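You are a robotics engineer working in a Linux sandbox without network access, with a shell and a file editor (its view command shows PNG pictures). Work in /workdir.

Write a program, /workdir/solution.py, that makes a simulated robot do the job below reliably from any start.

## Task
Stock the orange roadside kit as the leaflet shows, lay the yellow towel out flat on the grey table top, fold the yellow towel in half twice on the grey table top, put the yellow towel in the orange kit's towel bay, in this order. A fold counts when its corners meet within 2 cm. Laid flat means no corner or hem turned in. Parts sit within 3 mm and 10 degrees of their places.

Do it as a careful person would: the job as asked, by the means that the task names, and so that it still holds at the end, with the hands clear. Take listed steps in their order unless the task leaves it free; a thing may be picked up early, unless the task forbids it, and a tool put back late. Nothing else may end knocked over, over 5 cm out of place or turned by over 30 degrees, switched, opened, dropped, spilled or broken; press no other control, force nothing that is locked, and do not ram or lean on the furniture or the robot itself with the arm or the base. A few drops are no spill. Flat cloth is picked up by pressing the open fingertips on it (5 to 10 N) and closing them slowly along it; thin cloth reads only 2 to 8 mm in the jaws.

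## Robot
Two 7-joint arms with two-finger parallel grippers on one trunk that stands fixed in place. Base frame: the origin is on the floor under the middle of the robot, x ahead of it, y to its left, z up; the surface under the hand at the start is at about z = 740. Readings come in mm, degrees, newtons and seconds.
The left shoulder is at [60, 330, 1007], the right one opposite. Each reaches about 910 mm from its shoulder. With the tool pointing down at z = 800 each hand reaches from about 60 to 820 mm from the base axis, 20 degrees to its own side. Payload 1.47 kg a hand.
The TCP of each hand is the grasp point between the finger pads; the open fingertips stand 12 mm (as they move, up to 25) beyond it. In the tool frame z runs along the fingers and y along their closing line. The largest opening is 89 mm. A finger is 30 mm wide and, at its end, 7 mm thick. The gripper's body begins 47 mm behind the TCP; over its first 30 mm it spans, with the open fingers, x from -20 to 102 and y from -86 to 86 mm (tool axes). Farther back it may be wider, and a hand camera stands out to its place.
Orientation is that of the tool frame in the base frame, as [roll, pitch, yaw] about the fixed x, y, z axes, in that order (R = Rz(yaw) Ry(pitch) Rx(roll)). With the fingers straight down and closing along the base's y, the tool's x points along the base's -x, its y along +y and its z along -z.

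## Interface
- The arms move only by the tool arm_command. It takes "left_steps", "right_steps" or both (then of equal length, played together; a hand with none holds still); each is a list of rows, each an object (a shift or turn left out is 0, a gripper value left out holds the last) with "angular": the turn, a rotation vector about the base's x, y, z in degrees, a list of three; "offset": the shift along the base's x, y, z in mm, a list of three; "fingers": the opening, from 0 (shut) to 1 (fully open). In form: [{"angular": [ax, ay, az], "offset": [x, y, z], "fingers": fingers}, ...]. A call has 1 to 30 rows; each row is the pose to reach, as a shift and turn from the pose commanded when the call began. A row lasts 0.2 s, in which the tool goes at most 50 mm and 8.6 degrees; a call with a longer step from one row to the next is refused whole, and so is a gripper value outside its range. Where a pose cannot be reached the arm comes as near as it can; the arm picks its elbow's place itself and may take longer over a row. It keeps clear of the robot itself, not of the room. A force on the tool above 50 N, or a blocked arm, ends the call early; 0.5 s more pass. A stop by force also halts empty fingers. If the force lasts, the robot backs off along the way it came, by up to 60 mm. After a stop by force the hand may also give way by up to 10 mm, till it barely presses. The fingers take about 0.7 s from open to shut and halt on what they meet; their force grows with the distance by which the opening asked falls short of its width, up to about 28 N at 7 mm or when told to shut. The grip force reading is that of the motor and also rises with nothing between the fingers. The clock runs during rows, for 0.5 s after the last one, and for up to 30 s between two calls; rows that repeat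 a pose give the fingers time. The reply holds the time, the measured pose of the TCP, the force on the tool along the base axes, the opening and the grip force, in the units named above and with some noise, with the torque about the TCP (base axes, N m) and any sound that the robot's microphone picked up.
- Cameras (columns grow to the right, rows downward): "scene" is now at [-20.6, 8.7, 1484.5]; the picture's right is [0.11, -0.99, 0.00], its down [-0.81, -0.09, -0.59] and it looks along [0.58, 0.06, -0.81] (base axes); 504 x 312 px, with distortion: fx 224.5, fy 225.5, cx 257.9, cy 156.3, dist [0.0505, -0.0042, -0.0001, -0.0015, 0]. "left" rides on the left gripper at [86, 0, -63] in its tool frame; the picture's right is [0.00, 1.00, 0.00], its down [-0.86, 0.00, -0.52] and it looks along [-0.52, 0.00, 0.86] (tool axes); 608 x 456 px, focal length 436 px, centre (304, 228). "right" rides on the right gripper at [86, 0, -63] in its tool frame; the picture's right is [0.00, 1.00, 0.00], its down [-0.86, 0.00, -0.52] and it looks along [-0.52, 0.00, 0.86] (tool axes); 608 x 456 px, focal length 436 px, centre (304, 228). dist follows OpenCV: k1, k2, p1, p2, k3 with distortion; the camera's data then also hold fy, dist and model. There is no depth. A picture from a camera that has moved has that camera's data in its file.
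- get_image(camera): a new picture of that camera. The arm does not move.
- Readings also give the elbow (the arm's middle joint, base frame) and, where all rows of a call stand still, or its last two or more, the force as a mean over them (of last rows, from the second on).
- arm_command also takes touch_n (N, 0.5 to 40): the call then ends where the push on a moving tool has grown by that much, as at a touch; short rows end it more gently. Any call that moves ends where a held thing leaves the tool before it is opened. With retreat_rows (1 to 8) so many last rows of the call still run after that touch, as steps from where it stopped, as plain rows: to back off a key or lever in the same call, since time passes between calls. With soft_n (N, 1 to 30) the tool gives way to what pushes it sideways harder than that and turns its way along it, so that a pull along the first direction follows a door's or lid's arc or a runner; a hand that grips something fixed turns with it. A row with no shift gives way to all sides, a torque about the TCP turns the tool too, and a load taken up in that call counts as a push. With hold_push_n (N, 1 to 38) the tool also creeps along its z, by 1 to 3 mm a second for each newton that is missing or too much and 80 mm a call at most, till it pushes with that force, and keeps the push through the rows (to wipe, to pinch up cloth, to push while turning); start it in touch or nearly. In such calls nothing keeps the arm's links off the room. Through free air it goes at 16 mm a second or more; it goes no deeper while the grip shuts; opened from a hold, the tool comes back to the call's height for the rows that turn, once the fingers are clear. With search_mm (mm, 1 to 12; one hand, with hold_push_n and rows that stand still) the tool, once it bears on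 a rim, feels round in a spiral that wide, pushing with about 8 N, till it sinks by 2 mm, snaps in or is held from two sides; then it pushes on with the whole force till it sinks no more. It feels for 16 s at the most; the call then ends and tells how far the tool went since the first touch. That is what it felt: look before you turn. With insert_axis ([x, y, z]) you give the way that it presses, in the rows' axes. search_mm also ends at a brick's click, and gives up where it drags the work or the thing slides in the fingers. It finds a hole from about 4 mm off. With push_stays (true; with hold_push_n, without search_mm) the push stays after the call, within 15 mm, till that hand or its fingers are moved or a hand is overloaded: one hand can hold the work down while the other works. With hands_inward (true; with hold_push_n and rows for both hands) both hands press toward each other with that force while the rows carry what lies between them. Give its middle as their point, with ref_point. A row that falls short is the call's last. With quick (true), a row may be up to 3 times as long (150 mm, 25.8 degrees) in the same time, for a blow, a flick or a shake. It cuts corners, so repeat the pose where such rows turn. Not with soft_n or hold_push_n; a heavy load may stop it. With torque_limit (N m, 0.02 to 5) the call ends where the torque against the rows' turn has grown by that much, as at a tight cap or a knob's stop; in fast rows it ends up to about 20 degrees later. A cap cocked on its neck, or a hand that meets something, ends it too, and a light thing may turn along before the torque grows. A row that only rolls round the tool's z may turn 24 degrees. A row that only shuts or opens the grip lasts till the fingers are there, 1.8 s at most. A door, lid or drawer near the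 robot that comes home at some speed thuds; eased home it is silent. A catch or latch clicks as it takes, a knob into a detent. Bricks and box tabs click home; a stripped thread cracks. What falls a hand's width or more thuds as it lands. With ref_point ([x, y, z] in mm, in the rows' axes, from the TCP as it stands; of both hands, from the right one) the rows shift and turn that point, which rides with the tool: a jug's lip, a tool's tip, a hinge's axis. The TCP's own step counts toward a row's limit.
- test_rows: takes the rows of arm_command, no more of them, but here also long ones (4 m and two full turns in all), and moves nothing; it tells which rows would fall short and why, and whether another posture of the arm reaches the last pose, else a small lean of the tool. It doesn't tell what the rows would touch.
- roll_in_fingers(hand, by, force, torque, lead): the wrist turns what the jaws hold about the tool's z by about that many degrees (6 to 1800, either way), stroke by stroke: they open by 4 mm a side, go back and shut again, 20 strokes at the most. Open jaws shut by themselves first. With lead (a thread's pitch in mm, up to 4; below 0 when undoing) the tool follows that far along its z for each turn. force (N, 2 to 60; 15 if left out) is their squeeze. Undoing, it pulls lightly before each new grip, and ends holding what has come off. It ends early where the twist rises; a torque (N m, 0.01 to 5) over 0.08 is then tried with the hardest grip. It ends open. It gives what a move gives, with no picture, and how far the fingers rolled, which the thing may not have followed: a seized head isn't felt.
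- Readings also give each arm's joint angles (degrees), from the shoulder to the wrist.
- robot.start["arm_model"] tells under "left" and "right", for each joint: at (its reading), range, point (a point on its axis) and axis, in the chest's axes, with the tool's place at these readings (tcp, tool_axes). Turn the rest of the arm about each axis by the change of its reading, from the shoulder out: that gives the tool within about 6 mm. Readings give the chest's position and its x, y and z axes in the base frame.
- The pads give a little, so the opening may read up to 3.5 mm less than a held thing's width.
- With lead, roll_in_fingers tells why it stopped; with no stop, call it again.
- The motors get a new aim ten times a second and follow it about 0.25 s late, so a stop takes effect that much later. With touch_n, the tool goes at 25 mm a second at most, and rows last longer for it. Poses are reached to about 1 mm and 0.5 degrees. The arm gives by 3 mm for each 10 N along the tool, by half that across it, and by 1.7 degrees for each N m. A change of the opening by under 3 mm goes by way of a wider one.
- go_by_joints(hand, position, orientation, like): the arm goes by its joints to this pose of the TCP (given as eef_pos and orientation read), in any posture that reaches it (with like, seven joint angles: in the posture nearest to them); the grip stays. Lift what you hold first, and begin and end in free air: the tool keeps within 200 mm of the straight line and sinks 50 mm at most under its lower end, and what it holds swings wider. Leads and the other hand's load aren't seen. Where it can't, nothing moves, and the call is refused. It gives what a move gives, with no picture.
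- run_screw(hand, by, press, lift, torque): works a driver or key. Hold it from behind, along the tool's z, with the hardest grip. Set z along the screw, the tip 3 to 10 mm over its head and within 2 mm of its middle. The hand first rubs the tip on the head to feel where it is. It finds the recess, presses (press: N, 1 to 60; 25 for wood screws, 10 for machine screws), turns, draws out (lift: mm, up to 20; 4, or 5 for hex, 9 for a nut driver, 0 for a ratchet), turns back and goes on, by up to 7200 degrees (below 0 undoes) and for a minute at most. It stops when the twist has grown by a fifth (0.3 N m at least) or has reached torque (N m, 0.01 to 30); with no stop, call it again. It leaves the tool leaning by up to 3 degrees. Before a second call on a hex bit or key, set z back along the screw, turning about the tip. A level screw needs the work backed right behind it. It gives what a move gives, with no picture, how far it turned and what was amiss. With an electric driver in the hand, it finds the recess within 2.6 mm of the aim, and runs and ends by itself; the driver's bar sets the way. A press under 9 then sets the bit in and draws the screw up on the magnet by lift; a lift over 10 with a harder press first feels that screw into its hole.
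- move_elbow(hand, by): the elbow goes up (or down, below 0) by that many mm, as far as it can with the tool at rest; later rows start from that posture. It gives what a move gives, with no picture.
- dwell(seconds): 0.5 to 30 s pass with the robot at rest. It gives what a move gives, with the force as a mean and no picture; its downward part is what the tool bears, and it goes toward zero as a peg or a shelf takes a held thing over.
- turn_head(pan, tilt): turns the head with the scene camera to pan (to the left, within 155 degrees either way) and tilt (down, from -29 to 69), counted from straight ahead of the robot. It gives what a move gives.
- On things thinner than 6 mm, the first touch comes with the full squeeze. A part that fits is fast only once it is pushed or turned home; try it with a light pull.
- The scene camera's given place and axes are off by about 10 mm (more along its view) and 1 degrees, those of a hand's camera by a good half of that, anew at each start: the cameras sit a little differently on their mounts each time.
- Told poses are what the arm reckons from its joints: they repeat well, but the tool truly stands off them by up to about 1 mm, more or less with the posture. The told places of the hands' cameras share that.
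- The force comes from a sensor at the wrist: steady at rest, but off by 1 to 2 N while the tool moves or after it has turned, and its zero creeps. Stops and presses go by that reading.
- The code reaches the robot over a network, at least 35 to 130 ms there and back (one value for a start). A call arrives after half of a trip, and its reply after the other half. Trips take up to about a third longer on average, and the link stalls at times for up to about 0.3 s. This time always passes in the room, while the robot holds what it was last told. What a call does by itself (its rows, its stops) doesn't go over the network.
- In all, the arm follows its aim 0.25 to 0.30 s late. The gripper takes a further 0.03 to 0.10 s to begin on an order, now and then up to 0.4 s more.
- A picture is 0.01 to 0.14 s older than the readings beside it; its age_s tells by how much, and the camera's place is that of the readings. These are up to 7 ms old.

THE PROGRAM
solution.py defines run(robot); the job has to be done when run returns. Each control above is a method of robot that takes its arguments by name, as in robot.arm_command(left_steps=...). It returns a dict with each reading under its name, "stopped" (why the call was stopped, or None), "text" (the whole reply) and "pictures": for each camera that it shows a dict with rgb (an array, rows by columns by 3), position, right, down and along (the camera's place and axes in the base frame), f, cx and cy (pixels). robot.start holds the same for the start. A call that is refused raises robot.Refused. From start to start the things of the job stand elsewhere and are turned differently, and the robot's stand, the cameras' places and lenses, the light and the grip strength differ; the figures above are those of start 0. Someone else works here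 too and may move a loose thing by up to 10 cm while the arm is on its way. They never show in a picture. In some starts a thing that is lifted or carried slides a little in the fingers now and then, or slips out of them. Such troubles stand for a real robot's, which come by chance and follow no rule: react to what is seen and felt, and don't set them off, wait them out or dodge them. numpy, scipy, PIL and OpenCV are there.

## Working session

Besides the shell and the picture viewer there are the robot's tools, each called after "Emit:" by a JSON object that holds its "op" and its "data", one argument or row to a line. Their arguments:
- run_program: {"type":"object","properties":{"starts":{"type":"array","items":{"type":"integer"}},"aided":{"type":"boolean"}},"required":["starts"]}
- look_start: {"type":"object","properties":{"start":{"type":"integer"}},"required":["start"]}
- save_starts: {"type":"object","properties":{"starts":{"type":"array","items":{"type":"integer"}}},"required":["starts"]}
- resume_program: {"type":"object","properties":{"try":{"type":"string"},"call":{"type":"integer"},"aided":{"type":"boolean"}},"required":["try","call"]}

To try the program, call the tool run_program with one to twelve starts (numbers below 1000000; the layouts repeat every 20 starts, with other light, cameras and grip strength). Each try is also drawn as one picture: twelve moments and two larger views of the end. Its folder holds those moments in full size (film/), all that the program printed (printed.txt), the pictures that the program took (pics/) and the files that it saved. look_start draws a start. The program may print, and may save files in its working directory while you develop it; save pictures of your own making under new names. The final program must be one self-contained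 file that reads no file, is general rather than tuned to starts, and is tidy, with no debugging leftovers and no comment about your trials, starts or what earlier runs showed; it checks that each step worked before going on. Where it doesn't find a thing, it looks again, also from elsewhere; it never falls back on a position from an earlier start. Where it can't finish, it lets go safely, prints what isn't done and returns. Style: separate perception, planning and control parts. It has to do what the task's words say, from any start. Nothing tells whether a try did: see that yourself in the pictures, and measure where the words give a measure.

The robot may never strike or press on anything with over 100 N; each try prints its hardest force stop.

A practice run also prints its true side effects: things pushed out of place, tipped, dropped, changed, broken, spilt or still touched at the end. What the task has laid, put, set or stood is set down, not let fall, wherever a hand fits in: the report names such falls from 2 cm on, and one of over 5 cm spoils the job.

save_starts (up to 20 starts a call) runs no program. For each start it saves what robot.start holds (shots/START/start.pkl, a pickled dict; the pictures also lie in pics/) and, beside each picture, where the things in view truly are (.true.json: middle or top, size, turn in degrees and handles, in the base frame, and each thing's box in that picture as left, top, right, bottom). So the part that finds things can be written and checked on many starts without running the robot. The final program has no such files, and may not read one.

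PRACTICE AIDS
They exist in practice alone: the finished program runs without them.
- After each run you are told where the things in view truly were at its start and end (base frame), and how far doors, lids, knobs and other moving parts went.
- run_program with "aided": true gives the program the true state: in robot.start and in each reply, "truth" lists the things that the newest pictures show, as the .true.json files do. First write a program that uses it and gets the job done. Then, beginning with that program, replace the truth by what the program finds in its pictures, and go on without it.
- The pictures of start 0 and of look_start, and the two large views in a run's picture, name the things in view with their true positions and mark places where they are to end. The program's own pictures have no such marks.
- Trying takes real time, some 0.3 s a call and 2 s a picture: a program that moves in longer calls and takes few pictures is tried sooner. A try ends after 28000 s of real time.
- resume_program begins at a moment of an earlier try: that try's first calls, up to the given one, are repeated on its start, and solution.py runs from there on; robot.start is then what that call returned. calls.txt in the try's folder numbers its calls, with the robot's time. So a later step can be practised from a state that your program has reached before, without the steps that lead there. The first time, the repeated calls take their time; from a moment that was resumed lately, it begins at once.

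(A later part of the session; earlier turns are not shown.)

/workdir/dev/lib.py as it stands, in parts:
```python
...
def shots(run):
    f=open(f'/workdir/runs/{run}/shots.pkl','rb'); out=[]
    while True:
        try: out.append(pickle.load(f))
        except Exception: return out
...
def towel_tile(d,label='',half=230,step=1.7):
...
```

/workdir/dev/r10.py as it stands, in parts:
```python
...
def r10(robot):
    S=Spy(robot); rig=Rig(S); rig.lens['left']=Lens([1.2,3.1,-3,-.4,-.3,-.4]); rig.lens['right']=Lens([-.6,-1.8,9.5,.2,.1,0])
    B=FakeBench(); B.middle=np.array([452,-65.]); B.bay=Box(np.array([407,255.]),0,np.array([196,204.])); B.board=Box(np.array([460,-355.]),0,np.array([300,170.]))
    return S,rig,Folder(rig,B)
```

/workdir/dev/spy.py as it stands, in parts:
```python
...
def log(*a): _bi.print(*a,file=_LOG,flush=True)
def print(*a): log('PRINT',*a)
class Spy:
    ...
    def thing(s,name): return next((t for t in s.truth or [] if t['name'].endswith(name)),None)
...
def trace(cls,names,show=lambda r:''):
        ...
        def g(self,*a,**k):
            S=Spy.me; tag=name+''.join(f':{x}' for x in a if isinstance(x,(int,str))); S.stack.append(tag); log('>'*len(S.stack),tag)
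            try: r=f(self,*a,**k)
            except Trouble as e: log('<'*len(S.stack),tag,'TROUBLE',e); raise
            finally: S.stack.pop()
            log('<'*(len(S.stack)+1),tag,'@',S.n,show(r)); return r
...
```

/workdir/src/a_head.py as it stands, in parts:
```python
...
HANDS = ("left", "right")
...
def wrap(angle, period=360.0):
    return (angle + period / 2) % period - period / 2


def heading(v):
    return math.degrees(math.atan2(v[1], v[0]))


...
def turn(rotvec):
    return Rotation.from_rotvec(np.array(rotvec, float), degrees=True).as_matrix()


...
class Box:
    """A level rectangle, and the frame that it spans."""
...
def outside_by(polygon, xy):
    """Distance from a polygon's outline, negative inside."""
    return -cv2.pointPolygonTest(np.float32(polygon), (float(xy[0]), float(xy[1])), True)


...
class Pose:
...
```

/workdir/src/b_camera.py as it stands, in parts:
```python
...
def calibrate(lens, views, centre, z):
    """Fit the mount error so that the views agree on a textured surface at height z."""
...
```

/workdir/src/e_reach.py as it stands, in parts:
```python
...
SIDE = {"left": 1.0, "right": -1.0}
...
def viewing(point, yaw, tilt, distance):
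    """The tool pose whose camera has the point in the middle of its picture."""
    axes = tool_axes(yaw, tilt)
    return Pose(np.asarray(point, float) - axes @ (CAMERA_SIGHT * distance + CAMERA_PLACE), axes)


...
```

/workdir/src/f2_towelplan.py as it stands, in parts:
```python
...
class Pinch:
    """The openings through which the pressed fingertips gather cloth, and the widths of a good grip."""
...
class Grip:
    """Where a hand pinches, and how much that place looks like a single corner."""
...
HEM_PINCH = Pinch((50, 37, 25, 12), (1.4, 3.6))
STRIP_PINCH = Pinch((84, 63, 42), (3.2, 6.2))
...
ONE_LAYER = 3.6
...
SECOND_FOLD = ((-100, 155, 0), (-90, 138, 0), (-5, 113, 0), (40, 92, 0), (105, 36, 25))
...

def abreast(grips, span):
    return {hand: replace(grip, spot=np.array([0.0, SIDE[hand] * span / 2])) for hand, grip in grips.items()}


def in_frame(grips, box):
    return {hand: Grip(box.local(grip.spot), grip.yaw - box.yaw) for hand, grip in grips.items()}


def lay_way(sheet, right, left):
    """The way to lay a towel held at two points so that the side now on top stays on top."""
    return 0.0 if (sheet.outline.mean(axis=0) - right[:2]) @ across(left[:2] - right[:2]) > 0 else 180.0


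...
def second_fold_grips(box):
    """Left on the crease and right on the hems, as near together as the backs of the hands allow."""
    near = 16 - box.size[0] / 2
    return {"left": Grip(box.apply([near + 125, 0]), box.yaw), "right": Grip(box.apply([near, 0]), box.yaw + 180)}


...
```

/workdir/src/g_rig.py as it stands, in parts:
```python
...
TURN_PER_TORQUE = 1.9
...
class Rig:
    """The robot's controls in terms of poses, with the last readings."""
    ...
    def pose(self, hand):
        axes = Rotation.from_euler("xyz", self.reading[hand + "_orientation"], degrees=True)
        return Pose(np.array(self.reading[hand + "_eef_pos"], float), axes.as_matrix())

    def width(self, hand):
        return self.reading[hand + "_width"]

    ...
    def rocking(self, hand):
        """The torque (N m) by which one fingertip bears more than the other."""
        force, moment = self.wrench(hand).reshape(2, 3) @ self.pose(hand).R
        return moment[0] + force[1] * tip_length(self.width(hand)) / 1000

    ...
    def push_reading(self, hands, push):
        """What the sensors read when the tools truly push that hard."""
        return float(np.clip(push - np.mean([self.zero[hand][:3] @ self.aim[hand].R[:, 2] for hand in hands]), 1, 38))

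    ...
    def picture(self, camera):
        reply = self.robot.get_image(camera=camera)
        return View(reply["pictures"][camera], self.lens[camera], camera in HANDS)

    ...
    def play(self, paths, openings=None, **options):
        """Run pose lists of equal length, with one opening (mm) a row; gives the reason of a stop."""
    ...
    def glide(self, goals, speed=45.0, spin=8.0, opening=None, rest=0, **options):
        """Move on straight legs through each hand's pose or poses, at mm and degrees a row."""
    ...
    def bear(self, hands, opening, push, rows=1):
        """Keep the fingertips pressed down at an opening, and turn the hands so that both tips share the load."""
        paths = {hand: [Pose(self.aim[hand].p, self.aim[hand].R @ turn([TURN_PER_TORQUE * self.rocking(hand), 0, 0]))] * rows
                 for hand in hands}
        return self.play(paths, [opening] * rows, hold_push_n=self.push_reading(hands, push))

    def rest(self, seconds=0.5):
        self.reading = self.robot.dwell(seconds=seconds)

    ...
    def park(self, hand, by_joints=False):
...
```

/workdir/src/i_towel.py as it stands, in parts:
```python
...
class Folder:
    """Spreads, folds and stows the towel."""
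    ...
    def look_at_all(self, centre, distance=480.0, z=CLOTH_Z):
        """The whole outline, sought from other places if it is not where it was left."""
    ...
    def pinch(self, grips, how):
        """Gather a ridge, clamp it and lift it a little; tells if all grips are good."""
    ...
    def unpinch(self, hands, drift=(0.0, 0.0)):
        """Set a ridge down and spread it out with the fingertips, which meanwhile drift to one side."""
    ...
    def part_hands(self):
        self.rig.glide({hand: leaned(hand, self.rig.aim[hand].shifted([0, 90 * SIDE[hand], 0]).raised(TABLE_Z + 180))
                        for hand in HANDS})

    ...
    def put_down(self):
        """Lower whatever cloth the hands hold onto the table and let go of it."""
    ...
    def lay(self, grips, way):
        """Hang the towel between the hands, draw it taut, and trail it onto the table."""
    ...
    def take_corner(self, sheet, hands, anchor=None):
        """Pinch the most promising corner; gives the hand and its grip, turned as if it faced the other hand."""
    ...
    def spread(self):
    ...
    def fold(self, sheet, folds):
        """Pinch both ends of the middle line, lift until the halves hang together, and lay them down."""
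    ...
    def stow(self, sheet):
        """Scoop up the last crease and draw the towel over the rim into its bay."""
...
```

```bash
cd /workdir && cat src/g_rig.py src/i_towel.py
```

```text
# =============================================================================
# Control: the robot
# =============================================================================

GIVE_PER_NEWTON = 0.3
TURN_PER_TORQUE = 1.9


class Trouble(Exception):
    """A step did not work; the message says which."""


class Rig:
    """The robot's controls in terms of poses, with the last readings."""

    def __init__(self, robot):
        self.robot = robot
        self.reading = robot.start
        self.aim = {hand: self.pose(hand) for hand in HANDS}
        self.lens = {camera: Lens() for camera in HANDS + ("scene",)}
        self.zero = {hand: np.zeros(6) for hand in HANDS}
        self.roll_sign = {}
        for hand in HANDS:
            model = robot.start["arm_model"][hand]
            self.roll_sign[hand] = -np.sign(np.dot(model["axis"][6], self.aim[hand].R[:, 2]))

    def pose(self, hand):
        axes = Rotation.from_euler("xyz", self.reading[hand + "_orientation"], degrees=True)
        return Pose(np.array(self.reading[hand + "_eef_pos"], float), axes.as_matrix())

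    def width(self, hand):
        return self.reading[hand + "_width"]

    def wrench(self, hand):
        return np.r_[self.reading[hand + "_contact_force"], self.reading[hand + "_moment"]] - self.zero[hand]

    def force(self, hand):
        return self.wrench(hand)[:3]

    def rocking(self, hand):
        """The torque (N m) by which one fingertip bears more than the other."""
        force, moment = self.wrench(hand).reshape(2, 3) @ self.pose(hand).R
        return moment[0] + force[1] * tip_length(self.width(hand)) / 1000

    def tare(self, hands):
        for hand in hands:
            self.zero[hand] = self.zero[hand] + self.wrench(hand)

    def push_reading(self, hands, push):
        """What the sensors read when the tools truly push that hard."""
        return float(np.clip(push - np.mean([self.zero[hand][:3] @ self.aim[hand].R[:, 2] for hand in hands]), 1, 38))

    def joints(self, hand):
        return np.array(self.reading[hand + "_joint angles"], float)

    def picture(self, camera):
        reply = self.robot.get_image(camera=camera)
        return View(reply["pictures"][camera], self.lens[camera], camera in HANDS)

    def rows(self, hand, path):
        aim = self.aim[hand]
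        return [{"offset": (pose.p - aim.p).tolist(), "angular": rotvec_of(pose.R @ aim.R.T).tolist()}
                for pose in path]

    def play(self, paths, openings=None, **options):
        """Run pose lists of equal length, with one opening (mm) a row; gives the reason of a stop."""
        for first in range(0, len(next(iter(paths.values()))), 30):
            chunks = {hand: path[first:first + 30] for hand, path in paths.items()}
            steps = {hand + "_steps": self.rows(hand, chunk) for hand, chunk in chunks.items()}
            for rows in steps.values():
                for row, opening in zip(rows, [] if openings is None else openings[first:]):
                    row["fingers"] = float(np.clip(opening / FULL_OPENING, 0, 1))
            self.reading = self.robot.arm_command(**steps, **options)
            stopped = self.reading["stopped"] or next((key for key in self.reading if "out of reach" in key), None)
            for hand, chunk in chunks.items():
                self._note_aim(hand, chunk[-1], "hold_push_n" in options)
            if stopped:
                return stopped
        return None

    def _note_aim(self, hand, asked, pushed=False):
        """Rows count from the commanded pose, which lies deeper than the measured one under a push."""
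        now = self.pose(hand)
        push = -self.force(hand) @ now.R[:, 2]
        if pushed or (push > 3 and (asked.p - now.p) @ now.R[:, 2] > 1):
            now = now.shifted(now.R[:, 2] * GIVE_PER_NEWTON * max(push, 0))
        keep_place = not pushed and norm(now.p - asked.p) < 1.6
        keep_turn = norm(rotvec_of(now.R @ asked.R.T)) < (2.0 if pushed else 0.9)
        self.aim[hand] = Pose(asked.p if keep_place else now.p, asked.R if keep_turn else now.R)

    def is_at(self, hand, pose, within=6.0):
        now = self.pose(hand)
        return norm(now.p - pose.p) < within and norm(rotvec_of(now.R @ pose.R.T)) < within / 2

    def _yaw_change(self, hand, start, goal, roll):
        """The way round that keeps the last joint near its middle, and that joint's angle after it."""
        swing = wrap(azimuth(hand, goal.p) - azimuth(hand, start.p))
        change = wrap(tool_yaw(goal.R) - tool_yaw(start.R))
        if abs(roll + change - swing) > 195:
            change -= 360 * np.sign(roll + change - swing)
        return change, roll + change - swing

    def glide(self, goals, speed=45.0, spin=8.0, opening=None, rest=0, **options):
        """Move on straight legs through each hand's pose or poses, at mm and degrees a row."""
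        legs = {hand: goal if isinstance(goal, list) else [goal] for hand, goal in goals.items()}
        paths = {hand: [] for hand in goals}
        rolls = {hand: self.roll_sign[hand] * self.joints(hand)[6] for hand in goals}
        for ends in zip(*legs.values()):
            moves, count = {}, 1
            for hand, end in zip(legs, ends):
                start = paths[hand][-1] if paths[hand] else self.aim[hand]
                yaw, rolls[hand] = self._yaw_change(hand, start, end, rolls[hand])
                lean = rotvec_of(turn([0, 0, -yaw]) @ end.R @ start.R.T)
                moves[hand] = start, end.p - start.p, yaw, lean
                count = max(count, math.ceil(max(norm(end.p - start.p) / speed, norm(lean + UP * yaw) / spin)))
            for hand, (start, shift, yaw, lean) in moves.items():
                paths[hand] += [Pose(start.p + shift * t, turn(UP * yaw * t) @ turn(lean * t) @ start.R)
                                for t in np.arange(1, count + 1) / count]
        paths = {hand: path + path[-1:] * rest for hand, path in paths.items()}
        if speed > 49 or spin > 8.4:
            options["quick"] = True
        count = len(next(iter(paths.values())))
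        return self.play(paths, None if opening is None else [opening] * count, **options)

    def shift(self, hand, offset, **options):
        return self.glide({hand: self.aim[hand].shifted(offset)}, **options)

    def fingers(self, hands, openings, **options):
        return self.play({hand: [self.aim[hand]] * len(openings) for hand in hands}, list(openings), **options)

    def bear(self, hands, opening, push, rows=1):
        """Keep the fingertips pressed down at an opening, and turn the hands so that both tips share the load."""
        paths = {hand: [Pose(self.aim[hand].p, self.aim[hand].R @ turn([TURN_PER_TORQUE * self.rocking(hand), 0, 0]))] * rows
                 for hand in hands}
        return self.play(paths, [opening] * rows, hold_push_n=self.push_reading(hands, push))

    def rest(self, seconds=0.5):
        self.reading = self.robot.dwell(seconds=seconds)

    def repose(self, hand, pose):
        """Go by the joints to a pose, with the elbow up and the wrist mid-range; tells if that was possible."""
        angles = Rotation.from_matrix(pose.R).as_euler("xyz", degrees=True)
        try:
            self.reading = self.robot.go_by_joints(hand=hand, position=pose.p.tolist(),
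                                                   orientation=angles.tolist(), like=easy_joints(hand, pose))
        except self.robot.Refused:
            return False
        self._note_aim(hand, pose)
        return True

    def move(self, goals, **options):
        """Glide, and take any stop as trouble."""
        stopped = self.glide(goals, **options)
        if stopped:
            raise Trouble(f"a move ended early: {stopped}")

    def travel(self, goals, opening=None, rest=0):
        """Go briskly with empty hands; an arm that cannot follow is first put back into its easy posture."""
        if self.glide(goals, speed=70, spin=16, opening=opening, rest=rest):
            for hand in goals:
                self.park(hand, by_joints=True)
            self.move(goals, speed=70, spin=16, opening=opening, rest=rest)

    def park(self, hand, by_joints=False):
        home = Pose(np.array([420.0, 400.0 * SIDE[hand], 1040.0]), tool_axes(0))
        if self.aim[hand].p[2] < 900:
            self.glide({hand: leaned(hand, self.aim[hand].raised(930))}, speed=70, spin=16)
        joints = np.abs(self.joints(hand))
        if (by_joints or joints[2] > 45 or joints[4] > 60 or joints[6] > 145) and self.repose(hand, home):
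            return
        if not self.is_at(hand, home) and self.glide({hand: home}, speed=70, spin=16):
            self.repose(hand, home)


# =============================================================================
# Control: the towel
# =============================================================================

class Folder:
    """Spreads, folds and stows the towel."""

    def __init__(self, rig, bench):
        self.rig, self.bench = rig, bench

    def look(self, hand, centre, yaw, tilt, distance, z=CLOTH_Z):
        self.rig.travel({hand: viewing(at_height(centre, TABLE_Z), yaw, tilt, distance)}, FULL_OPENING, rest=2)
        return find_towel(self.rig.picture(hand), z)

    def look_at_all(self, centre, distance=480.0, z=CLOTH_Z):
        """The whole outline, sought from other places if it is not where it was left."""
        self.rig.park("right")
        for _ in range(3):
            sheet = self.look("left", centre, 0, 31, distance, z)
            if sheet and sheet.whole:
                return sheet
            if not sheet:
                self.rig.park("left")
            seen = sheet or find_towel(self.rig.picture("scene"))
            centre, distance = seen.box.centre - [25, 0] if seen else self.bench.middle, 520.0
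        if not sheet:
            raise Trouble("the towel is not in sight")
        return sheet

    def hover(self, grips, opening):
        def above(height, apart=0.0):
            return {hand: leaned(hand, Pose(at_height(grip.spot + apart * SIDE[hand], self.bench.floor(grip.spot) + height),
                                            tool_axes(grip.yaw)), 5) for hand, grip in grips.items()}

        if len(grips) == 2 and norm(grips["left"].spot - grips["right"].spot) < 200:
            self.rig.travel(above(170, np.array([15.0, 110.0])), opening)
        self.rig.travel(above(130), opening)
        self.rig.move(above(tip_length(opening) + 10), speed=28, rest=3)
        self.rig.tare(grips)

    def press(self, hands, opening, push):
        """Set the fingertips down from just above the cloth, until both bear about the same."""
        rig = self.rig
        rig.glide({hand: rig.aim[hand].shifted(-8 * UP) for hand in hands})
        rig.fingers(hands, [opening] * 3, hold_push_n=rig.push_reading(hands, push))
        for _ in range(4):
            if all(abs(rig.rocking(hand)) < 0.06 and rig.force(hand)[2] > 0.6 * push for hand in hands):
                break
            rig.bear(hands, opening, push, rows=2)

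    def pinch(self, grips, how):
        """Gather a ridge, clamp it and lift it a little; tells if all grips are good."""
        rig = self.rig
        self.hover(grips, how.openings[0])
        self.press(grips, how.openings[0], how.push)
        for opening in how.openings[1:]:
            rig.bear(grips, opening, how.push)
        rig.fingers(grips, [0])
        rig.glide({hand: rig.aim[hand].shifted(20 * UP) for hand in grips}, speed=10)
        return all(how.widths[0] < rig.width(hand) < how.widths[1] for hand in grips)

    def unpinch(self, hands, drift=(0.0, 0.0)):
        """Set a ridge down and spread it out with the fingertips, which meanwhile drift to one side."""
        rig = self.rig
        rig.glide({hand: Pose(at_height(rig.aim[hand].p, self.bench.floor(rig.aim[hand].p) + 36),
                              tool_axes(tool_yaw(rig.aim[hand].R))) for hand in hands}, speed=10, rest=3)
        rig.tare(hands)
        rig.glide({hand: rig.aim[hand].shifted(-7 * UP) for hand in hands})
        rig.fingers(hands, [10])
        rig.bear(hands, 10, 8, rows=2)
        for opening in (28, 46, 58):
            rig.bear(hands, opening, 8, drift=at_height(drift, 0) / 3)
        rig.glide({hand: leaned(hand, rig.aim[hand].raised(TABLE_Z + 140)) for hand in hands}, speed=25)

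    def part_hands(self):
        self.rig.glide({hand: leaned(hand, self.rig.aim[hand].shifted([0, 90 * SIDE[hand], 0]).raised(TABLE_Z + 180))
                        for hand in HANDS})

    def release(self, hands, opening):
        """Open, and draw the fingers off the cloth along their own length."""
        rig = self.rig
        rig.fingers(hands, [opening])
        back = {hand: rig.aim[hand].shifted(-62 * rig.aim[hand].R[:, 2]) for hand in hands}
        rig.glide({hand: [pose, leaned(hand, Pose(at_height(pose.p, TABLE_Z + 150), tool_axes(tool_yaw(pose.R))))]
                   for hand, pose in back.items()}, speed=22)

    def put_down(self):
        """Lower whatever cloth the hands hold onto the table and let go of it."""
        rig = self.rig
        holding = [hand for hand in HANDS if 0.6 < rig.width(hand) < 18]
        if len(holding) == 1:
            rig.park(OTHER[holding[0]])
        if holding:
            middle = np.mean([rig.pose(hand).p[:2] for hand in holding], axis=0)
            grips = {hand: Grip(rig.pose(hand).p[:2] - middle, tool_yaw(rig.pose(hand).R)) for hand in holding}
            height = max(rig.pose(holding[0]).p[2] - TABLE_Z, 120)
            rig.glide(stroke(grips, self.bench.middle, 0, ((-80, height, 0), (30, 45, 0))), speed=25)
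            self.release(holding, 50)
        for hand in HANDS:
            rig.park(hand)

    def lay(self, grips, way):
        """Hang the towel between the hands, draw it taut, and trail it onto the table."""
        rig, middle = self.rig, self.bench.middle
        span = np.clip(norm(rig.pose("left").p - rig.pose("right").p) - 15, 165, 250)
        rig.move({hand: leaned(hand, rig.aim[hand].raised(TABLE_Z + 130)) for hand in HANDS})
        rig.move(stroke(abreast(grips, span), middle, way, HANG), speed=30, rest=2)
        rig.glide({hand: rig.aim[hand].shifted([0, SIDE[hand] * (330 - span) / 2, 0]) for hand in HANDS},
                  speed=4, touch_n=2.0)
        if min(rig.width(hand) for hand in HANDS) < 0.6:
            raise Trouble("the towel slipped out of a hand")
        span = rig.pose("left").p[1] - rig.pose("right").p[1] - 4
        rig.move(stroke(abreast(grips, span), middle, way, LAY), speed=25)

    def take_corner(self, sheet, hands, anchor=None):
        """Pinch the most promising corner; gives the hand and its grip, turned as if it faced the other hand."""
        choices = [(hand, corner, grip) for hand in hands for corner, grip in corner_grips(hand, sheet, self.bench, anchor)]
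        if not choices:
            raise Trouble("no corner of the towel is within reach")
        hand, corner, grip = max(choices, key=lambda choice: choice[2].merit - 5 * SIDE[choice[0]] * choice[1].inward[1])
        if anchor is None:
            self.rig.park(OTHER[hand])
        if not self.pinch({hand: grip}, CORNER_PINCH):
            raise Trouble("a corner of the towel could not be pinched")
        return hand, Grip(grip.spot, wrap(grip.yaw - heading(corner.inward) - 90 * SIDE[hand]),
                          grip.merit - 60 * (self.rig.width(hand) > ONE_LAYER))

    def open_out(self, sheet):
        """Hold the best corner while the other hand takes the one that trails, until a whole hem lies free."""
        rig, middle = self.rig, self.bench.middle
        anchor, grip = self.take_corner(sheet, HANDS)
        held = {anchor: grip}
        aside = {anchor: Grip(np.array([0.0, 160 * SIDE[anchor]]), grip.yaw)}
        rig.move({anchor: leaned(anchor, rig.aim[anchor].raised(TABLE_Z + 110))})
        rig.move(stroke(aside, middle, 0, ((60, 110, 0), (70, 60, 0))), speed=25)
        for _ in range(4):
            free = OTHER[anchor]
            sheet = self.look(free, middle + [0, 20 * SIDE[free]], 70 * SIDE[free], 15, 450)
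            if not sheet or hem_grips(sheet, self.bench):
                break
            held[free] = self.take_corner(sheet, [free], rig.pose(anchor).p[:2])[1]
            way = lay_way(sheet, rig.pose("right").p, rig.pose("left").p)
            self.lay({hand: replace(grip, yaw=hanging_yaw(hand, grip.yaw, way, middle)) for hand, grip in held.items()}, way)
            anchor = max((anchor, free), key=lambda hand: held[hand].merit)
            self.release([OTHER[anchor]], 45)
        self.release([anchor], 45)

    def spread(self):
        for _ in range(6):
            sheet = self.look_at_all(self.bench.middle)
            if lies_flat(sheet):
                return sheet
            grips = hem_grips(sheet, self.bench)
            if not grips:
                self.open_out(sheet)
                continue
            if not self.pinch(grips, CORNER_PINCH):
                self.unpinch(HANDS)
                continue
            way = lay_way(sheet, grips["right"].spot, grips["left"].spot)
            self.lay({hand: replace(grip, yaw=90 * SIDE[hand]) for hand, grip in grips.items()}, way)
            self.unpinch(HANDS, along(way) * 36)
        raise Trouble("the towel does not lie flat")

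    def fold(self, sheet, folds):
        """Pinch both ends of the middle line, lift until the halves hang together, and lay them down."""
        rig, middle = self.rig, self.bench.middle
        plan_grips, how, origin, way, points = {
            1: (first_fold_grips, HEM_PINCH, middle, 0, FIRST_FOLD),
            2: (second_fold_grips, STRIP_PINCH, middle - [25, 0], 90, SECOND_FOLD)}[folds]
        for _ in range(3):
            grips = plan_grips(sheet.box)
            if self.pinch(grips, how):
                break
            self.unpinch(HANDS)
            self.part_hands()
            sheet = self.look_at_all(sheet.box.centre)
            if not (lies_flat(sheet) if folds == 1 else lies_folded(sheet, 1)):
                raise Trouble("a pinch has rumpled the towel")
        else:
            raise Trouble("the towel could not be pinched for folding")
        rig.move({hand: rig.aim[hand].raised(TABLE_Z + points[0][1]) for hand in HANDS}, speed=25)
        rig.move(stroke(in_frame(grips, sheet.box), origin, way, points[:1]), speed=25, rest=2)
        rig.move(stroke(in_frame(grips, sheet.box), origin, way, points[1:]), speed=20)
        self.release(HANDS, 22)
        self.part_hands()
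        sheet = self.look_at_all(origin + along(way) * (points[-1][0] - 60), 430)
        if not lies_folded(sheet, folds):
            raise Trouble("the corners of a fold do not meet")
        return sheet

    def stow(self, sheet):
        """Scoop up the last crease and draw the towel over the rim into its bay."""
        bay = self.bench.bay
        if not self.pinch(scoop_grip(sheet.box), CREASE_SCOOP):
            raise Trouble("the folded towel could not be picked up")
        self.rig.move(stroke({"left": Grip(np.zeros(2), bay.yaw)}, bay.apply([-6, 0]), bay.yaw + 90, STOW), speed=20)
        self.release(["left"], 22)
        sheet = self.look_at_all(bay.centre, 380, CLOTH_Z + 6)
        if not lies_folded(sheet, 2) or max(outside_by(bay.corners, point) for point in sheet.outline) > 3:
            raise Trouble("the towel does not lie folded in its bay")
```

```bash
cd /workdir && cat dev/mk.sh dev/spy.py dev/c1.py dev/r10.py dev/cl.py dev/tv.py dev/lib.py
```

```text
cat src/*.py dev/spy.py "$@" > solution.py; python3 -c "import ast;ast.parse(open('solution.py').read())"; python3 -m pyflakes solution.py 2>/dev/null | grep -i undefined
import time as _time, pickle as _pickle, builtins as _bi, traceback as _tb
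np.set_printoptions(precision=1,suppress=True,linewidth=200)
_LOG=open('log.txt','w')
def log(*a): _bi.print(*a,file=_LOG,flush=True)
def print(*a): log('PRINT',*a)
class Spy:
    "logs every robot call to log.txt; keeps pictures with truth in shots.pkl"
    me=None
    def __init__(s,robot):
        Spy.me=s; s.r=robot; s.start=dict(robot.start); s.Refused=robot.Refused; s.n=0; s.t0=_time.time(); s.truth=robot.start.get('truth'); s.last=s.start; s.shots=open('shots.pkl','wb'); s.stack=[]; s.rig=None
        if 'left_eef_pos' not in s.start: s.start=dict(s.dwell(seconds=0.5))
        if 'arm_model' not in s.start:
            s.start['arm_model']={h:{'axis':[(Rotation.from_euler('xyz',s.start[h+'_orientation'],degrees=True).as_matrix()[:,2]*g).tolist()]*7} for h,g in(('left',-1),('right',1))}
    def thing(s,name): return next((t for t in s.truth or [] if t['name'].endswith(name)),None)
    def __getattr__(s,name):
        def call(**k):
            s.n+=1
            try: r=getattr(s.r,name)(**k)
            except s.Refused as e: log('  #',s.n,name,'REFUSED',e); raise
            s.truth=r.get('truth',s.truth)
            hs=[h for h in HANDS if h+'_steps' in k or k.get('hand')==h or name=='dwell']
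            if 'time_s' in r:
                s.last=r
                ex={a:v for a,v in r.items() if not a.startswith(('left_','right_','left j','right j','chest','head','truth','pict','text','time','stopped'))}
                log('  #',s.n,name[:3],r['time_s'],int(_time.time()-s.t0),*[f"{h[0]} p{r[h+'_eef_pos']} F{r[h+'_contact_force']} w{r[h+'_width']} M{r[h+'_moment']} o{r[h+'_orientation']} j{[int(x) for x in r[h+'_joint angles']]}".replace(', ',',') for h in hs],*[f'{a[:5]}={v:.1f}' for a,v in k.items() if a in('touch_n','hold_push_n','search_mm','soft_n')],('STOP '+r['stopped'][:130]) if r['stopped'] else '',ex or '')
            else:
                t=s.thing('towel') if name=='get_image' else None
                log('  #',s.n,name,k.get('camera',r['text'][:150]),*(('TOWEL',np.int32(t['own_corners']).tolist(),t['lies_open'],t['top_z']) if t else ()))
                if name=='get_image':
                    c=k['camera']; _pickle.dump(dict(n=s.n,cam=c,pic=r['pictures'][c],truth=r.get('truth'),stack=list(s.stack),lens=s.rig and s.rig.lens[c].error,read={a:v for a,v in s.last.items() if a.startswith(('left','right','time'))}),s.shots); s.shots.flush()
            return r
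        return call
def trace(cls,names,show=lambda r:''):
    def wrap_(name):
        f=getattr(cls,name)
        def g(self,*a,**k):
            S=Spy.me; tag=name+''.join(f':{x}' for x in a if isinstance(x,(int,str))); S.stack.append(tag); log('>'*len(S.stack),tag)
            try: r=f(self,*a,**k)
            except Trouble as e: log('<'*len(S.stack),tag,'TROUBLE',e); raise
            finally: S.stack.pop()
            log('<'*(len(S.stack)+1),tag,'@',S.n,show(r)); return r
        setattr(cls,name,g)
    for n in names.split(): wrap_(n)
def sheet_text(s): return 'NONE' if not s else f'SHEET c{s.box.centre} yaw {s.box.yaw:.1f} size{s.box.size} share {s.share:.3f} over {s.overhang:.1f} gaps{s.gaps} whole {s.whole}'
_init=Rig.__init__
def _rig_init(self,robot): _init(self,robot); Spy.me.rig=self
Rig.__init__=_rig_init
def save(name,img): cv2.imwrite(name+'.png',np.ascontiguousarray(img[...,::-1]))
trace(Folder,'spread take_two_corners fold stow unpinch put_down take_trailing')
trace(Folder,'look',sheet_text); trace(Folder,'stretch',lambda g:f"SPAN {2*g['left'][0][1]:.0f}")
_pinch=Folder.pinch
def _p(self,grips,how):
    bad=_pinch(self,grips,how); log('PINCH',how.openings,how.clamp_z,{h:(g[0].round(1).tolist(),round(g[1]),self.rig.width(h)) for h,g in grips.items()},'BAD' if bad else '')
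    Spy.me.stack.append('pinched')
    for h in grips: self.rig.picture(h)
    Spy.me.stack.pop(); return bad
Folder.pinch=_p
_move=Rig.move
def _m(self,goals,**k):
    _move(self,goals,**k)
    if k.get('rest')==2 and k.get('speed')==25: Spy.me.stack.append('hang'); self.picture('right'); Spy.me.stack.pop()
Rig.move=_m
class FakeBench:
    def floor(s,xy): return 744 if outside_by(s.bay.corners,xy)<0 else 749 if outside_by(s.board.corners,xy)<0 else 740
def run(robot):
    global HEM_PINCH,STRIP_PINCH,SECOND_FOLD,lies_folded
    S=Spy(robot); rig=Rig(S); tray=np.array(S.thing('tray')['centre'])
    k=int(robot.start['pictures']['scene']['rgb'].sum())%8; log('VARIANT',k)
    if k&1: HEM_PINCH=replace(HEM_PINCH,openings=(56,42,26),clamp_z=769.5)
    if k&2: STRIP_PINCH=replace(STRIP_PINCH,openings=(84,62,38),clamp_z=772)
    if k&4: SECOND_FOLD=((-150,155,0),(-135,132,0),(-60,118,10),(10,90,30),(60,55,42),(110,32,42))
    lies_folded=lambda s,n:True
    for h in HANDS: rig.park(h,True)
    rig.picture('scene'); b=S.thing('board'); bo=np.array(b['centre']); f=tray+[100,0,5]
    V={h:[] for h in HANDS}
    for yaw,tilt,d in((0,20,340),(-60,0,260),(0,0,240),(70,20,280)):
        rig.glide({'left':viewing(f,yaw,tilt,d),'right':viewing(bo,-yaw,tilt,d)},speed=70,spin=16,rest=2)
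        V['left'].append(rig.picture('left'))
    log('CAL',calibrate(rig.lens['left'],V['left'],f,755),rig.lens['left'].error.round(2).tolist())
    B=FakeBench(); B.middle=tray[:2]+[-20,-320]; B.bay=Box(tray[:2]-[65,0],0,np.array([196,204.])); B.board=Box(bo[:2],0,np.array([300,170.]))
    F=Folder(rig,B)
    for t in range(3):
        try: F.stow(F.fold(F.fold(F.spread(),1),2)); break
        except Trouble as e:
            print(e); F.put_down()
            if S.last['time_s']>260: break
class FakeBench:
    def floor(s,xy): return 744 if outside_by(s.bay.corners,xy)<0 else 749 if outside_by(s.board.corners,xy)<0 else 740
def r10(robot):
    S=Spy(robot); rig=Rig(S); rig.lens['left']=Lens([1.2,3.1,-3,-.4,-.3,-.4]); rig.lens['right']=Lens([-.6,-1.8,9.5,.2,.1,0])
    B=FakeBench(); B.middle=np.array([452,-65.]); B.bay=Box(np.array([407,255.]),0,np.array([196,204.])); B.board=Box(np.array([460,-355.]),0,np.array([300,170.]))
    return S,rig,Folder(rig,B)
"short cloth summary of a batch: python3 dev/cl.py 025"
import sys,glob,re,ast,numpy as np
for d in sorted(glob.glob(f'/workdir/runs/{sys.argv[1]}_start{sys.argv[2] if len(sys.argv)>2 else "*"}'),key=lambda d:int(d.split('start')[1])):
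    out=[d.split('start')[1]+':']; T=None; t=0; sheet=''
    for l in open(d+'/log.txt'):
        m=re.search(r'TOWEL (\[\[.*\]\]) (\S+) (\S+)',l)
        if m: T=np.array(ast.literal_eval(m[1])); op=m[2]
        m=re.match(r'  # \d+ (?:arm|go_|dwe) (\S+) (\d+)',l)
        if m: t=m[1]+'s/'+m[2]
        if 'SHEET' in l: sheet=l
        if l.startswith('VARIANT'): out.append('V'+l.split()[1])
        if l.startswith('PINCH'): out.append('p'+l[7:9]+'('+','.join(h[0]+w for h,w in re.findall(r"'(left|right)': \(\[[^\]]*\], -?\d+, ([\d.]+)",l))+')'+('!' if 'BAD' in l else ''))
        if 'SPAN' in l: out.append('S'+l.split()[-1])
        if 'out of reach' in l: out.append('REACH#'+l.split()[1])
        if 'STOP' in l and 'touch' not in l: out.append('STOP#'+l.split()[1]+'('+l.split('STOP ')[1][:22]+')')
        if l.startswith('PRINT'): out.append('['+l[6:46].strip()+']')
        if re.match(r'<+ spread @',l): out.append(f'FLAT@{l.split()[3]} {op}')
        if re.match(r'<+ fold:1 (@|TROUBLE the corners)',l):
            P=T[np.argsort(T[:,1])]; f=lambda a,b:((a-b) if a[2]>b[2] else (b-a))[:2].tolist(); out.append(f'F1 {f(*P[:2])}{f(*P[2:])}'.replace(', ',','))
        if re.match(r'<+ (fold:2 (@|TROUBLE the corners)|stow (@|TROUBLE the towel does))',l):
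            P=T[np.argsort(T[:,2],kind='stable')]; dm=max(np.linalg.norm(a-b) for a in T for b in T)
            out.append(('F2' if 'fold' in l else 'ST')+f' <{dm:.0f}> dx{np.ptp(T[:,0])} dy{np.ptp(T[:,1])} dz{np.ptp(T[:,2])}')
    print(*out,t)
"python3 dev/tv.py 025 20,26 [cols]: all towel looks"
exec(open('/workdir/dev/lib.py').read())
ims=[]
for s in sys.argv[2].split(','):
    for d in shots(f'{sys.argv[1]}_start{s}'):
        if d['stack'] and d['stack'][-1].startswith('look') and any(x.startswith(('spread','fold','stow')) for x in d['stack']): ims.append(towel_tile(d,s+' '+d['stack'][-2][:9]))
sheet(ims,int(sys.argv[3]) if len(sys.argv)>3 else 6)
import glob,pickle,sys
exec('\n'.join(open(f).read() for f in sorted(glob.glob('/workdir/src/*.py'))))
np.set_printoptions(precision=1,suppress=True,linewidth=200)
CAL=pickle.load(open('/workdir/dev/cal004.pkl','rb'))
S4=[3,5,7,10,11,12,13,15,17,18]
def data(s): return pickle.load(open(f'/workdir/runs/004_start{s}/data.pkl','rb'))
def view(s,d): return View(d['pic'],Lens(CAL[s,d['hand']]) if d['hand']!='scene' else Lens(),d['hand']!='scene')
def up(im): return np.ascontiguousarray(np.swapaxes(im,0,1)[::-1,::-1])
def sheet(ims,cols,name='/tmp/m.png'):
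    h=max(i.shape[0] for i in ims); w=max(i.shape[1] for i in ims); out=np.zeros((h*-(-len(ims)//cols),w*cols,3),np.uint8)
    for k,i in enumerate(ims): out[k//cols*h:k//cols*h+i.shape[0],k%cols*w:k%cols*w+i.shape[1]]=i if i.ndim==3 else i[...,None]
    cv2.imwrite(name,out[...,::-1])
def shots(run):
    f=open(f'/workdir/runs/{run}/shots.pkl','rb'); out=[]
    while True:
        try: out.append(pickle.load(f))
        except Exception: return out
def sview(d): return View(d['pic'],Lens(d['lens']) if d['lens'] is not None else Lens(),d['cam']!='scene')
def sthing(d,n): return next((t for t in d['truth'] or [] if t['name'].endswith(n)),None)
def towel_tile(d,label='',half=230,step=1.7):
    v=sview(d); t=sthing(d,'towel'); sh=find_towel(v); c=t['centre'] if t else sh.box.centre if sh else v.on_plane(v.centre,742)
    p=Plan(c,half,742,step); im=up(p.sample(v,v.rgb)); n=im.shape[0]-1; Q=lambda xy:np.int32(n-p.to_cells(xy)[::-1]).tolist()
    for i,k in enumerate(t['own_corners'] if t else []): q=Q(v.on_plane(v.project(k),742)); cv2.putText(im,str(i),(q[0]-3,q[1]+4),0,0.4,(0,0,255),1)
    for k in sh.corners if sh else []:
        q=Q(k.tip); cv2.circle(im,q,2,(255,0,0),-1)
        if k.merit>0: cv2.putText(im,f'{k.merit:.0f}',(q[0]+6,q[1]-6),0,0.33,(0,0,0),1)
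    cv2.putText(im,f"{label}#{d['n']}",(2,12),0,0.42,(255,0,255),1); return im
```

```bash
cd /workdir && python3 - <<'E'
import re
p='src/g_rig.py'; s=open(p).read()
old=s[s.index('    def bear('):s.index('    def rest(')]
new='''    def bear(self, hands, opening, push, rows=1, drift=0.0):
        """Keep the fingertips pressed down at an opening, and turn the hands so that both tips share the load."""
        paths = {hand: [Pose(self.aim[hand].p + drift,
                             self.aim[hand].R @ turn([TURN_PER_TORQUE * self.rocking(hand), 0, 0]))] * rows
                 for hand in hands}
        return self.play(paths, [opening] * rows, hold_push_n=self.push_reading(hands, push))

'''
open(p,'w').write(s.replace(old,new))
p='src/i_towel.py'; s=open(p).read()
s=s.replace('''    def lay(self, grips, way):
        """Hang the towel between the hands, draw it taut, and trail it onto the table."""
        rig, middle = self.rig, self.bench.middle
''','''    def lay(self, way, yaw):
        """Hang the towel between the hands, draw it taut, and trail it onto the table."""
        rig, middle = self.rig, self.bench.middle
''').replace('abreast(grips, span)','abreast(span, yaw)')
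s=s.replace('''"""Pinch the most promising corner; gives the hand and its grip, turned as if it faced the other hand."""''','''"""Pinch the most promising corner; gives the hand, and how sure it is to hold a single corner."""''')
s=s.replace('''        return hand, Grip(grip.spot, wrap(grip.yaw - heading(corner.inward) - 90 * SIDE[hand]),
                          grip.merit - 60 * (self.rig.width(hand) > ONE_LAYER))
''','''        return hand, grip.merit - 60 * (self.rig.width(hand) > ONE_LAYER)
''')
s=s.replace('''        anchor, grip = self.take_corner(sheet, HANDS)
        held = {anchor: grip}
        aside = {anchor: Grip(np.array([0.0, 160 * SIDE[anchor]]), grip.yaw)}
''','''        anchor, merit = self.take_corner(sheet, HANDS)
        merits = {anchor: merit}
        aside = {anchor: abreast(320, 30)[anchor]}
''')
s=s.replace('''            held[free] = self.take_corner(sheet, [free], rig.pose(anchor).p[:2])[1]
            way = lay_way(sheet, rig.pose("right").p, rig.pose("left").p)
            self.lay({hand: replace(grip, yaw=hanging_yaw(hand, grip.yaw, way, middle)) for hand, grip in held.items()}, way)
            anchor = max((anchor, free), key=lambda hand: held[hand].merit)
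''','''            merits[free] = self.take_corner(sheet, [free], rig.pose(anchor).p[:2])[1]
            self.lay(lay_way(sheet, rig.pose("right").p, rig.pose("left").p), 50)
            anchor = max((anchor, free), key=merits.get)
''')
s=s.replace('''            self.lay({hand: replace(grip, yaw=90 * SIDE[hand]) for hand, grip in grips.items()}, way)
''','''            self.lay(way, 90)
''')
open(p,'w').write(s)
p='src/f2_towelplan.py'; s=open(p).read()
old=s[s.index('def abreast('):s.index('def in_frame(')]
new='''def abreast(span, yaw):
    """The hands side by side, their cameras turned away from each other."""
    return {hand: Grip(np.array([0.0, SIDE[hand] * span / 2]), SIDE[hand] * yaw) for hand in HANDS}


'''
open(p,'w').write(s.replace(old,new))
E
cat > dev/ct.py <<'E'
trace(Folder,'spread open_out take_corner fold stow unpinch put_down lay')
trace(Folder,'look',sheet_text)
_pinch=Folder.pinch
def _p(self,grips,how):
    ok=_pinch(self,grips,how); log('PINCH',how.openings,{h:(g.spot.round(1).tolist(),round(g.yaw),self.rig.width(h)) for h,g in grips.items()},'' if ok else 'BAD')
    return ok
Folder.pinch=_p
_abreast=abreast
def abreast(span,yaw):
    log('ABREAST',round(span)); return _abreast(span,yaw)
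E
cat > dev/c1.py <<'E'
class FakeBench:
    def floor(s,xy): return 744 if outside_by(s.bay.corners,xy)<0 else 749 if outside_by(s.board.corners,xy)<0 else 740
    def clearance(s,*a): return 99
def run(robot):
    global HEM_PINCH,STRIP_PINCH,SECOND_FOLD,lies_folded
    S=Spy(robot); rig=Rig(S); tray=np.array(S.thing('tray')['centre'])
    k=int(robot.start['pictures']['scene']['rgb'].sum())%4; log('VARIANT',k)
    variant(k)
    lies_folded=lambda s,n:True
    for h in HANDS: rig.park(h,True)
    rig.picture('scene'); b=S.thing('board'); bo=np.array(b['centre']); f=tray+[100,0,5]
    V={h:[] for h in HANDS}
    for yaw,tilt,d in((0,20,340),(-60,0,260),(0,0,240),(70,20,280)):
        rig.glide({'left':viewing(f,yaw,tilt,d),'right':viewing(bo,-yaw,tilt,d)},speed=70,spin=16,rest=2)
        for h in HANDS: V[h].append(rig.picture(h))
    log('CAL',calibrate(rig.lens['left'],V['left'],f,755),rig.lens['left'].error.round(2).tolist(),calibrate(rig.lens['right'],V['right'],bo,749),rig.lens['right'].error.round(2).tolist())
    B=FakeBench(); B.middle=tray[:2]+[-20,-320]; B.bay=Box(tray[:2]-[65,0],0,np.array([196,204.])); B.board=Box(bo[:2],0,np.array([300,170.]))
    F=Folder(rig,B)
    for t in range(3):
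        try: F.stow(F.fold(F.fold(F.spread(),1),2)); break
        except Trouble as e:
            print(e); F.put_down()
            if S.last['time_s']>300: break
E
sed -i 's/^def r10(robot):/    def clearance(s,*a): return 99\ndef r10(robot):/' dev/r10.py
sed -i "s/if 'SPAN' in l: out.append('S'+l.split()\[-1\])/if l.startswith('ABREAST'): span=l.split()[-1]\n        if re.match(r'<+ lay\\\\S* @',l): out.append('S'+span)/" dev/cl.py; grep -n "span" dev/cl.py
cat > /tmp/e.py <<'E'
def run(robot):
    S,rig,F=r10(robot)
    for how in (Pinch((50,37,25,12),(3.2,6.2)),Pinch((62,46,31,15),(3.2,6.2)),Pinch((50,37,25,12),(3.2,6.2),16),Pinch((84,63,42),(3.2,6.2))):
        sheet=F.look_at_all(F.bench.middle,430)
        F.pinch(second_fold_grips(sheet.box),how)
        for h in HANDS: rig.picture(h)
        F.unpinch(HANDS); F.part_hands()
    F.look_at_all(F.bench.middle,430)
E
sh dev/mk.sh dev/ct.py dev/r10.py /tmp/e.py
```

```text
13:        if l.startswith('ABREAST'): span=l.split()[-1]
14:        if re.match(r'<+ lay\S* @',l): out.append('S'+span)
```

Emit:
{"op": "resume_program", "data": {
  "try": "011_start10",
  "call": 70,
  "aided": true
}}

```text
start 10: the program ran to its end; ended at 297 s after 106 calls; force stops 0; side effects: none; picture: runs/027_start10/film.png
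truly, at the start (base frame, mm): green grease pot middle [312.0, -256.0, 764.0], turned -8.0 degrees; red tape roll middle [522.0, -519.0, 749.0], turned 96.0 degrees; spare wheel bearing middle [620.0, -326.0, 756.0], turned -131.0 degrees; yellow paste bottle middle [604.0, -496.0, 774.0], turned 63.0 degrees; gold wheel nut middle [419.0, -475.0, 755.0], turned -121.0 degrees; gold wheel nut middle [431.0, -364.0, 764.0], turned -80.0 degrees; gold wheel nut middle [641.0, -217.0, 755.0], turned -47.0 degrees; blue penlight middle [371.0, -519.0, 778.0], turned 18.0 degrees; yellow towel middle [486.0, -63.0, 754.0], its own corners [[509.0, 43.0, 741.0], [605.0, -84.0, 741.0], [531.0, -170.0, 741.0], [427.0, -82.0, 741.0]], 38% lying open; grey table top top [620.0, -55.0, 740.0], turned -90.0 degrees; orange kit's towel bay top [407.0, 255.0, 744.0], turned -90.0 degrees; spares board middle [460.0, -355.0, 744.0], turned -90.0 degrees; orange kit tray middle [472.0, 255.0, 750.0], turned -90.0 degrees; roadside kit leaflet middle [781.0, -172.0, 873.0], turned -89.0 degrees
truly, at the end (base frame, mm): green grease pot middle [312.0, -256.0, 764.0], turned -7.0 degrees; red tape roll middle [522.0, -519.0, 749.0], turned 96.0 degrees; spare wheel bearing middle [620.0, -326.0, 756.0], turned -131.0 degrees; yellow paste bottle middle [604.0, -496.0, 774.0], turned 63.0 degrees; gold wheel nut middle [419.0, -475.0, 755.0], turned -121.0 degrees; gold wheel nut middle [431.0, -364.0, 764.0], turned -80.0 degrees; gold wheel nut middle [641.0, -217.0, 755.0], turned -47.0 degrees; blue penlight middle [371.0, -519.0, 778.0], turned 18.0 degrees; yellow towel middle [428.0, -66.0, 744.0], its own corners [[353.0, -198.0, 741.0], [360.0, -193.0, 746.0], [373.0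, 71.0, 750.0], [375.0, 73.0, 750.0]], 47% lying open; grey table top top [620.0, -55.0, 740.0], turned -90.0 degrees; orange kit's towel bay top [407.0, 255.0, 744.0], turned -90.0 degrees; spares board middle [460.0, -355.0, 744.0], turned -90.0 degrees
```

```bash
cd /workdir && ls runs | tail -2; grep -E "PINCH|SHEET|TOWEL|STOP|reach|PRINT" runs/027*/log.txt | cut -c1-220; python3 - <<'E'
exec(open('/workdir/dev/lib.py').read())
ims=[]
for d in shots('027_start10'):
    if d['stack'] and d['stack'][-1].startswith('look'): ims.append(towel_tile(d,'',180,1.2))
    else: ims.append(cv2.resize(d['pic']['rgb'],(400,300)))
sheet(ims,3)
E
```

```text
026_start10
027_start10
  # 3 get_image left TOWEL [[361, -212, 741], [365, -202, 743], [367, 84, 747], [365, 83, 746]] 0.51 766.0
< look:left:0:31:430 @ 3 SHEET c[429.4 -63.6] yaw -2.3 size[145.6 294.8] share 0.487 over 3.7 gaps[12.3 13.9 -1.1  7. ] whole True
PINCH (50, 37, 25, 12) {'left': ([497.6, -66.4], -2, 4.4), 'right': ([372.7, -61.4], 178, 3.0)} BAD
  # 15 get_image left TOWEL [[371, -203, 741], [368, -186, 746], [371, 62, 744], [381, 72, 750]] 0.45 776.0
  # 16 get_image right TOWEL [[371, -203, 741], [368, -186, 746], [371, 62, 744], [381, 72, 750]] 0.45 776.0
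  # 28 get_image left TOWEL [[357, -215, 741], [358, -201, 746], [366, 75, 746], [370, 80, 747]] 0.5 766.0
< look:left:0:31:430 @ 28 SHEET c[428.8 -68. ] yaw -2.5 size[146.8 291.4] share 0.483 over 2.9 gaps[11.2 17.4 -1.5  9.5] whole True
PINCH (62, 46, 31, 15) {'left': ([496.4, -71.0], -3, 4.8), 'right': ([371.5, -65.4], 177, 4.8)} 
  # 40 get_image left TOWEL [[361, -196, 741], [366, -189, 746], [370, 57, 748], [372, 59, 748]] 0.42 778.0
  # 41 get_image right TOWEL [[361, -196, 741], [366, -189, 746], [370, 57, 749], [372, 59, 749]] 0.42 778.0
  # 53 get_image left TOWEL [[356, -211, 741], [362, -206, 746], [370, 79, 749], [372, 81, 749]] 0.5 767.0
< look:left:0:31:430 @ 53 SHEET c[430.  -67.3] yaw -3.1 size[145.1 289.5] share 0.474 over 4.8 gaps[ 9.4 17.9  1.7  7.2] whole True
PINCH (50, 37, 25, 12) {'left': ([498.3, -71.0], -3, 5.2), 'right': ([373.5, -64.2], 177, 8.1)} BAD
  # 68 get_image left TOWEL [[358, -195, 741], [364, -190, 746], [366, 61, 750], [367, 62, 750]] 0.45 771.0
  # 69 get_image right TOWEL [[358, -195, 741], [364, -190, 746], [366, 61, 750], [367, 62, 750]] 0.45 771.0
  # 81 get_image left TOWEL [[349, -206, 741], [355, -202, 746], [373, 83, 750], [375, 85, 750]] 0.5 766.0
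< look:left:0:31:430 @ 81 SHEET c[429.6 -65.6] yaw -4.5 size[145.9 292.4] share 0.482 over 3.9 gaps[ 7.1 20.2  2.1  7. ] whole True
PINCH (84, 63, 42) {'left': ([497.4, -71.0], -5, 4.1), 'right': ([372.8, -61.1], 175, 7.0)} BAD
  # 93 get_image left TOWEL [[354, -173, 741], [361, -168, 746], [369, 45, 750], [371, 46, 750]] 0.38 789.0
  # 94 get_image right TOWEL [[354, -173, 741], [361, -168, 746], [369, 45, 750], [370, 46, 750]] 0.38 789.0
  # 106 get_image left TOWEL [[353, -198, 741], [360, -193, 746], [373, 71, 750], [375, 73, 750]] 0.47 767.0
< look:left:0:31:430 @ 106 SHEET c[430.8 -66.4] yaw -4.3 size[146.3 268.5] share 0.443 over 5.4 gaps[ 8.4 19.4  2.9  7.1] whole True
```

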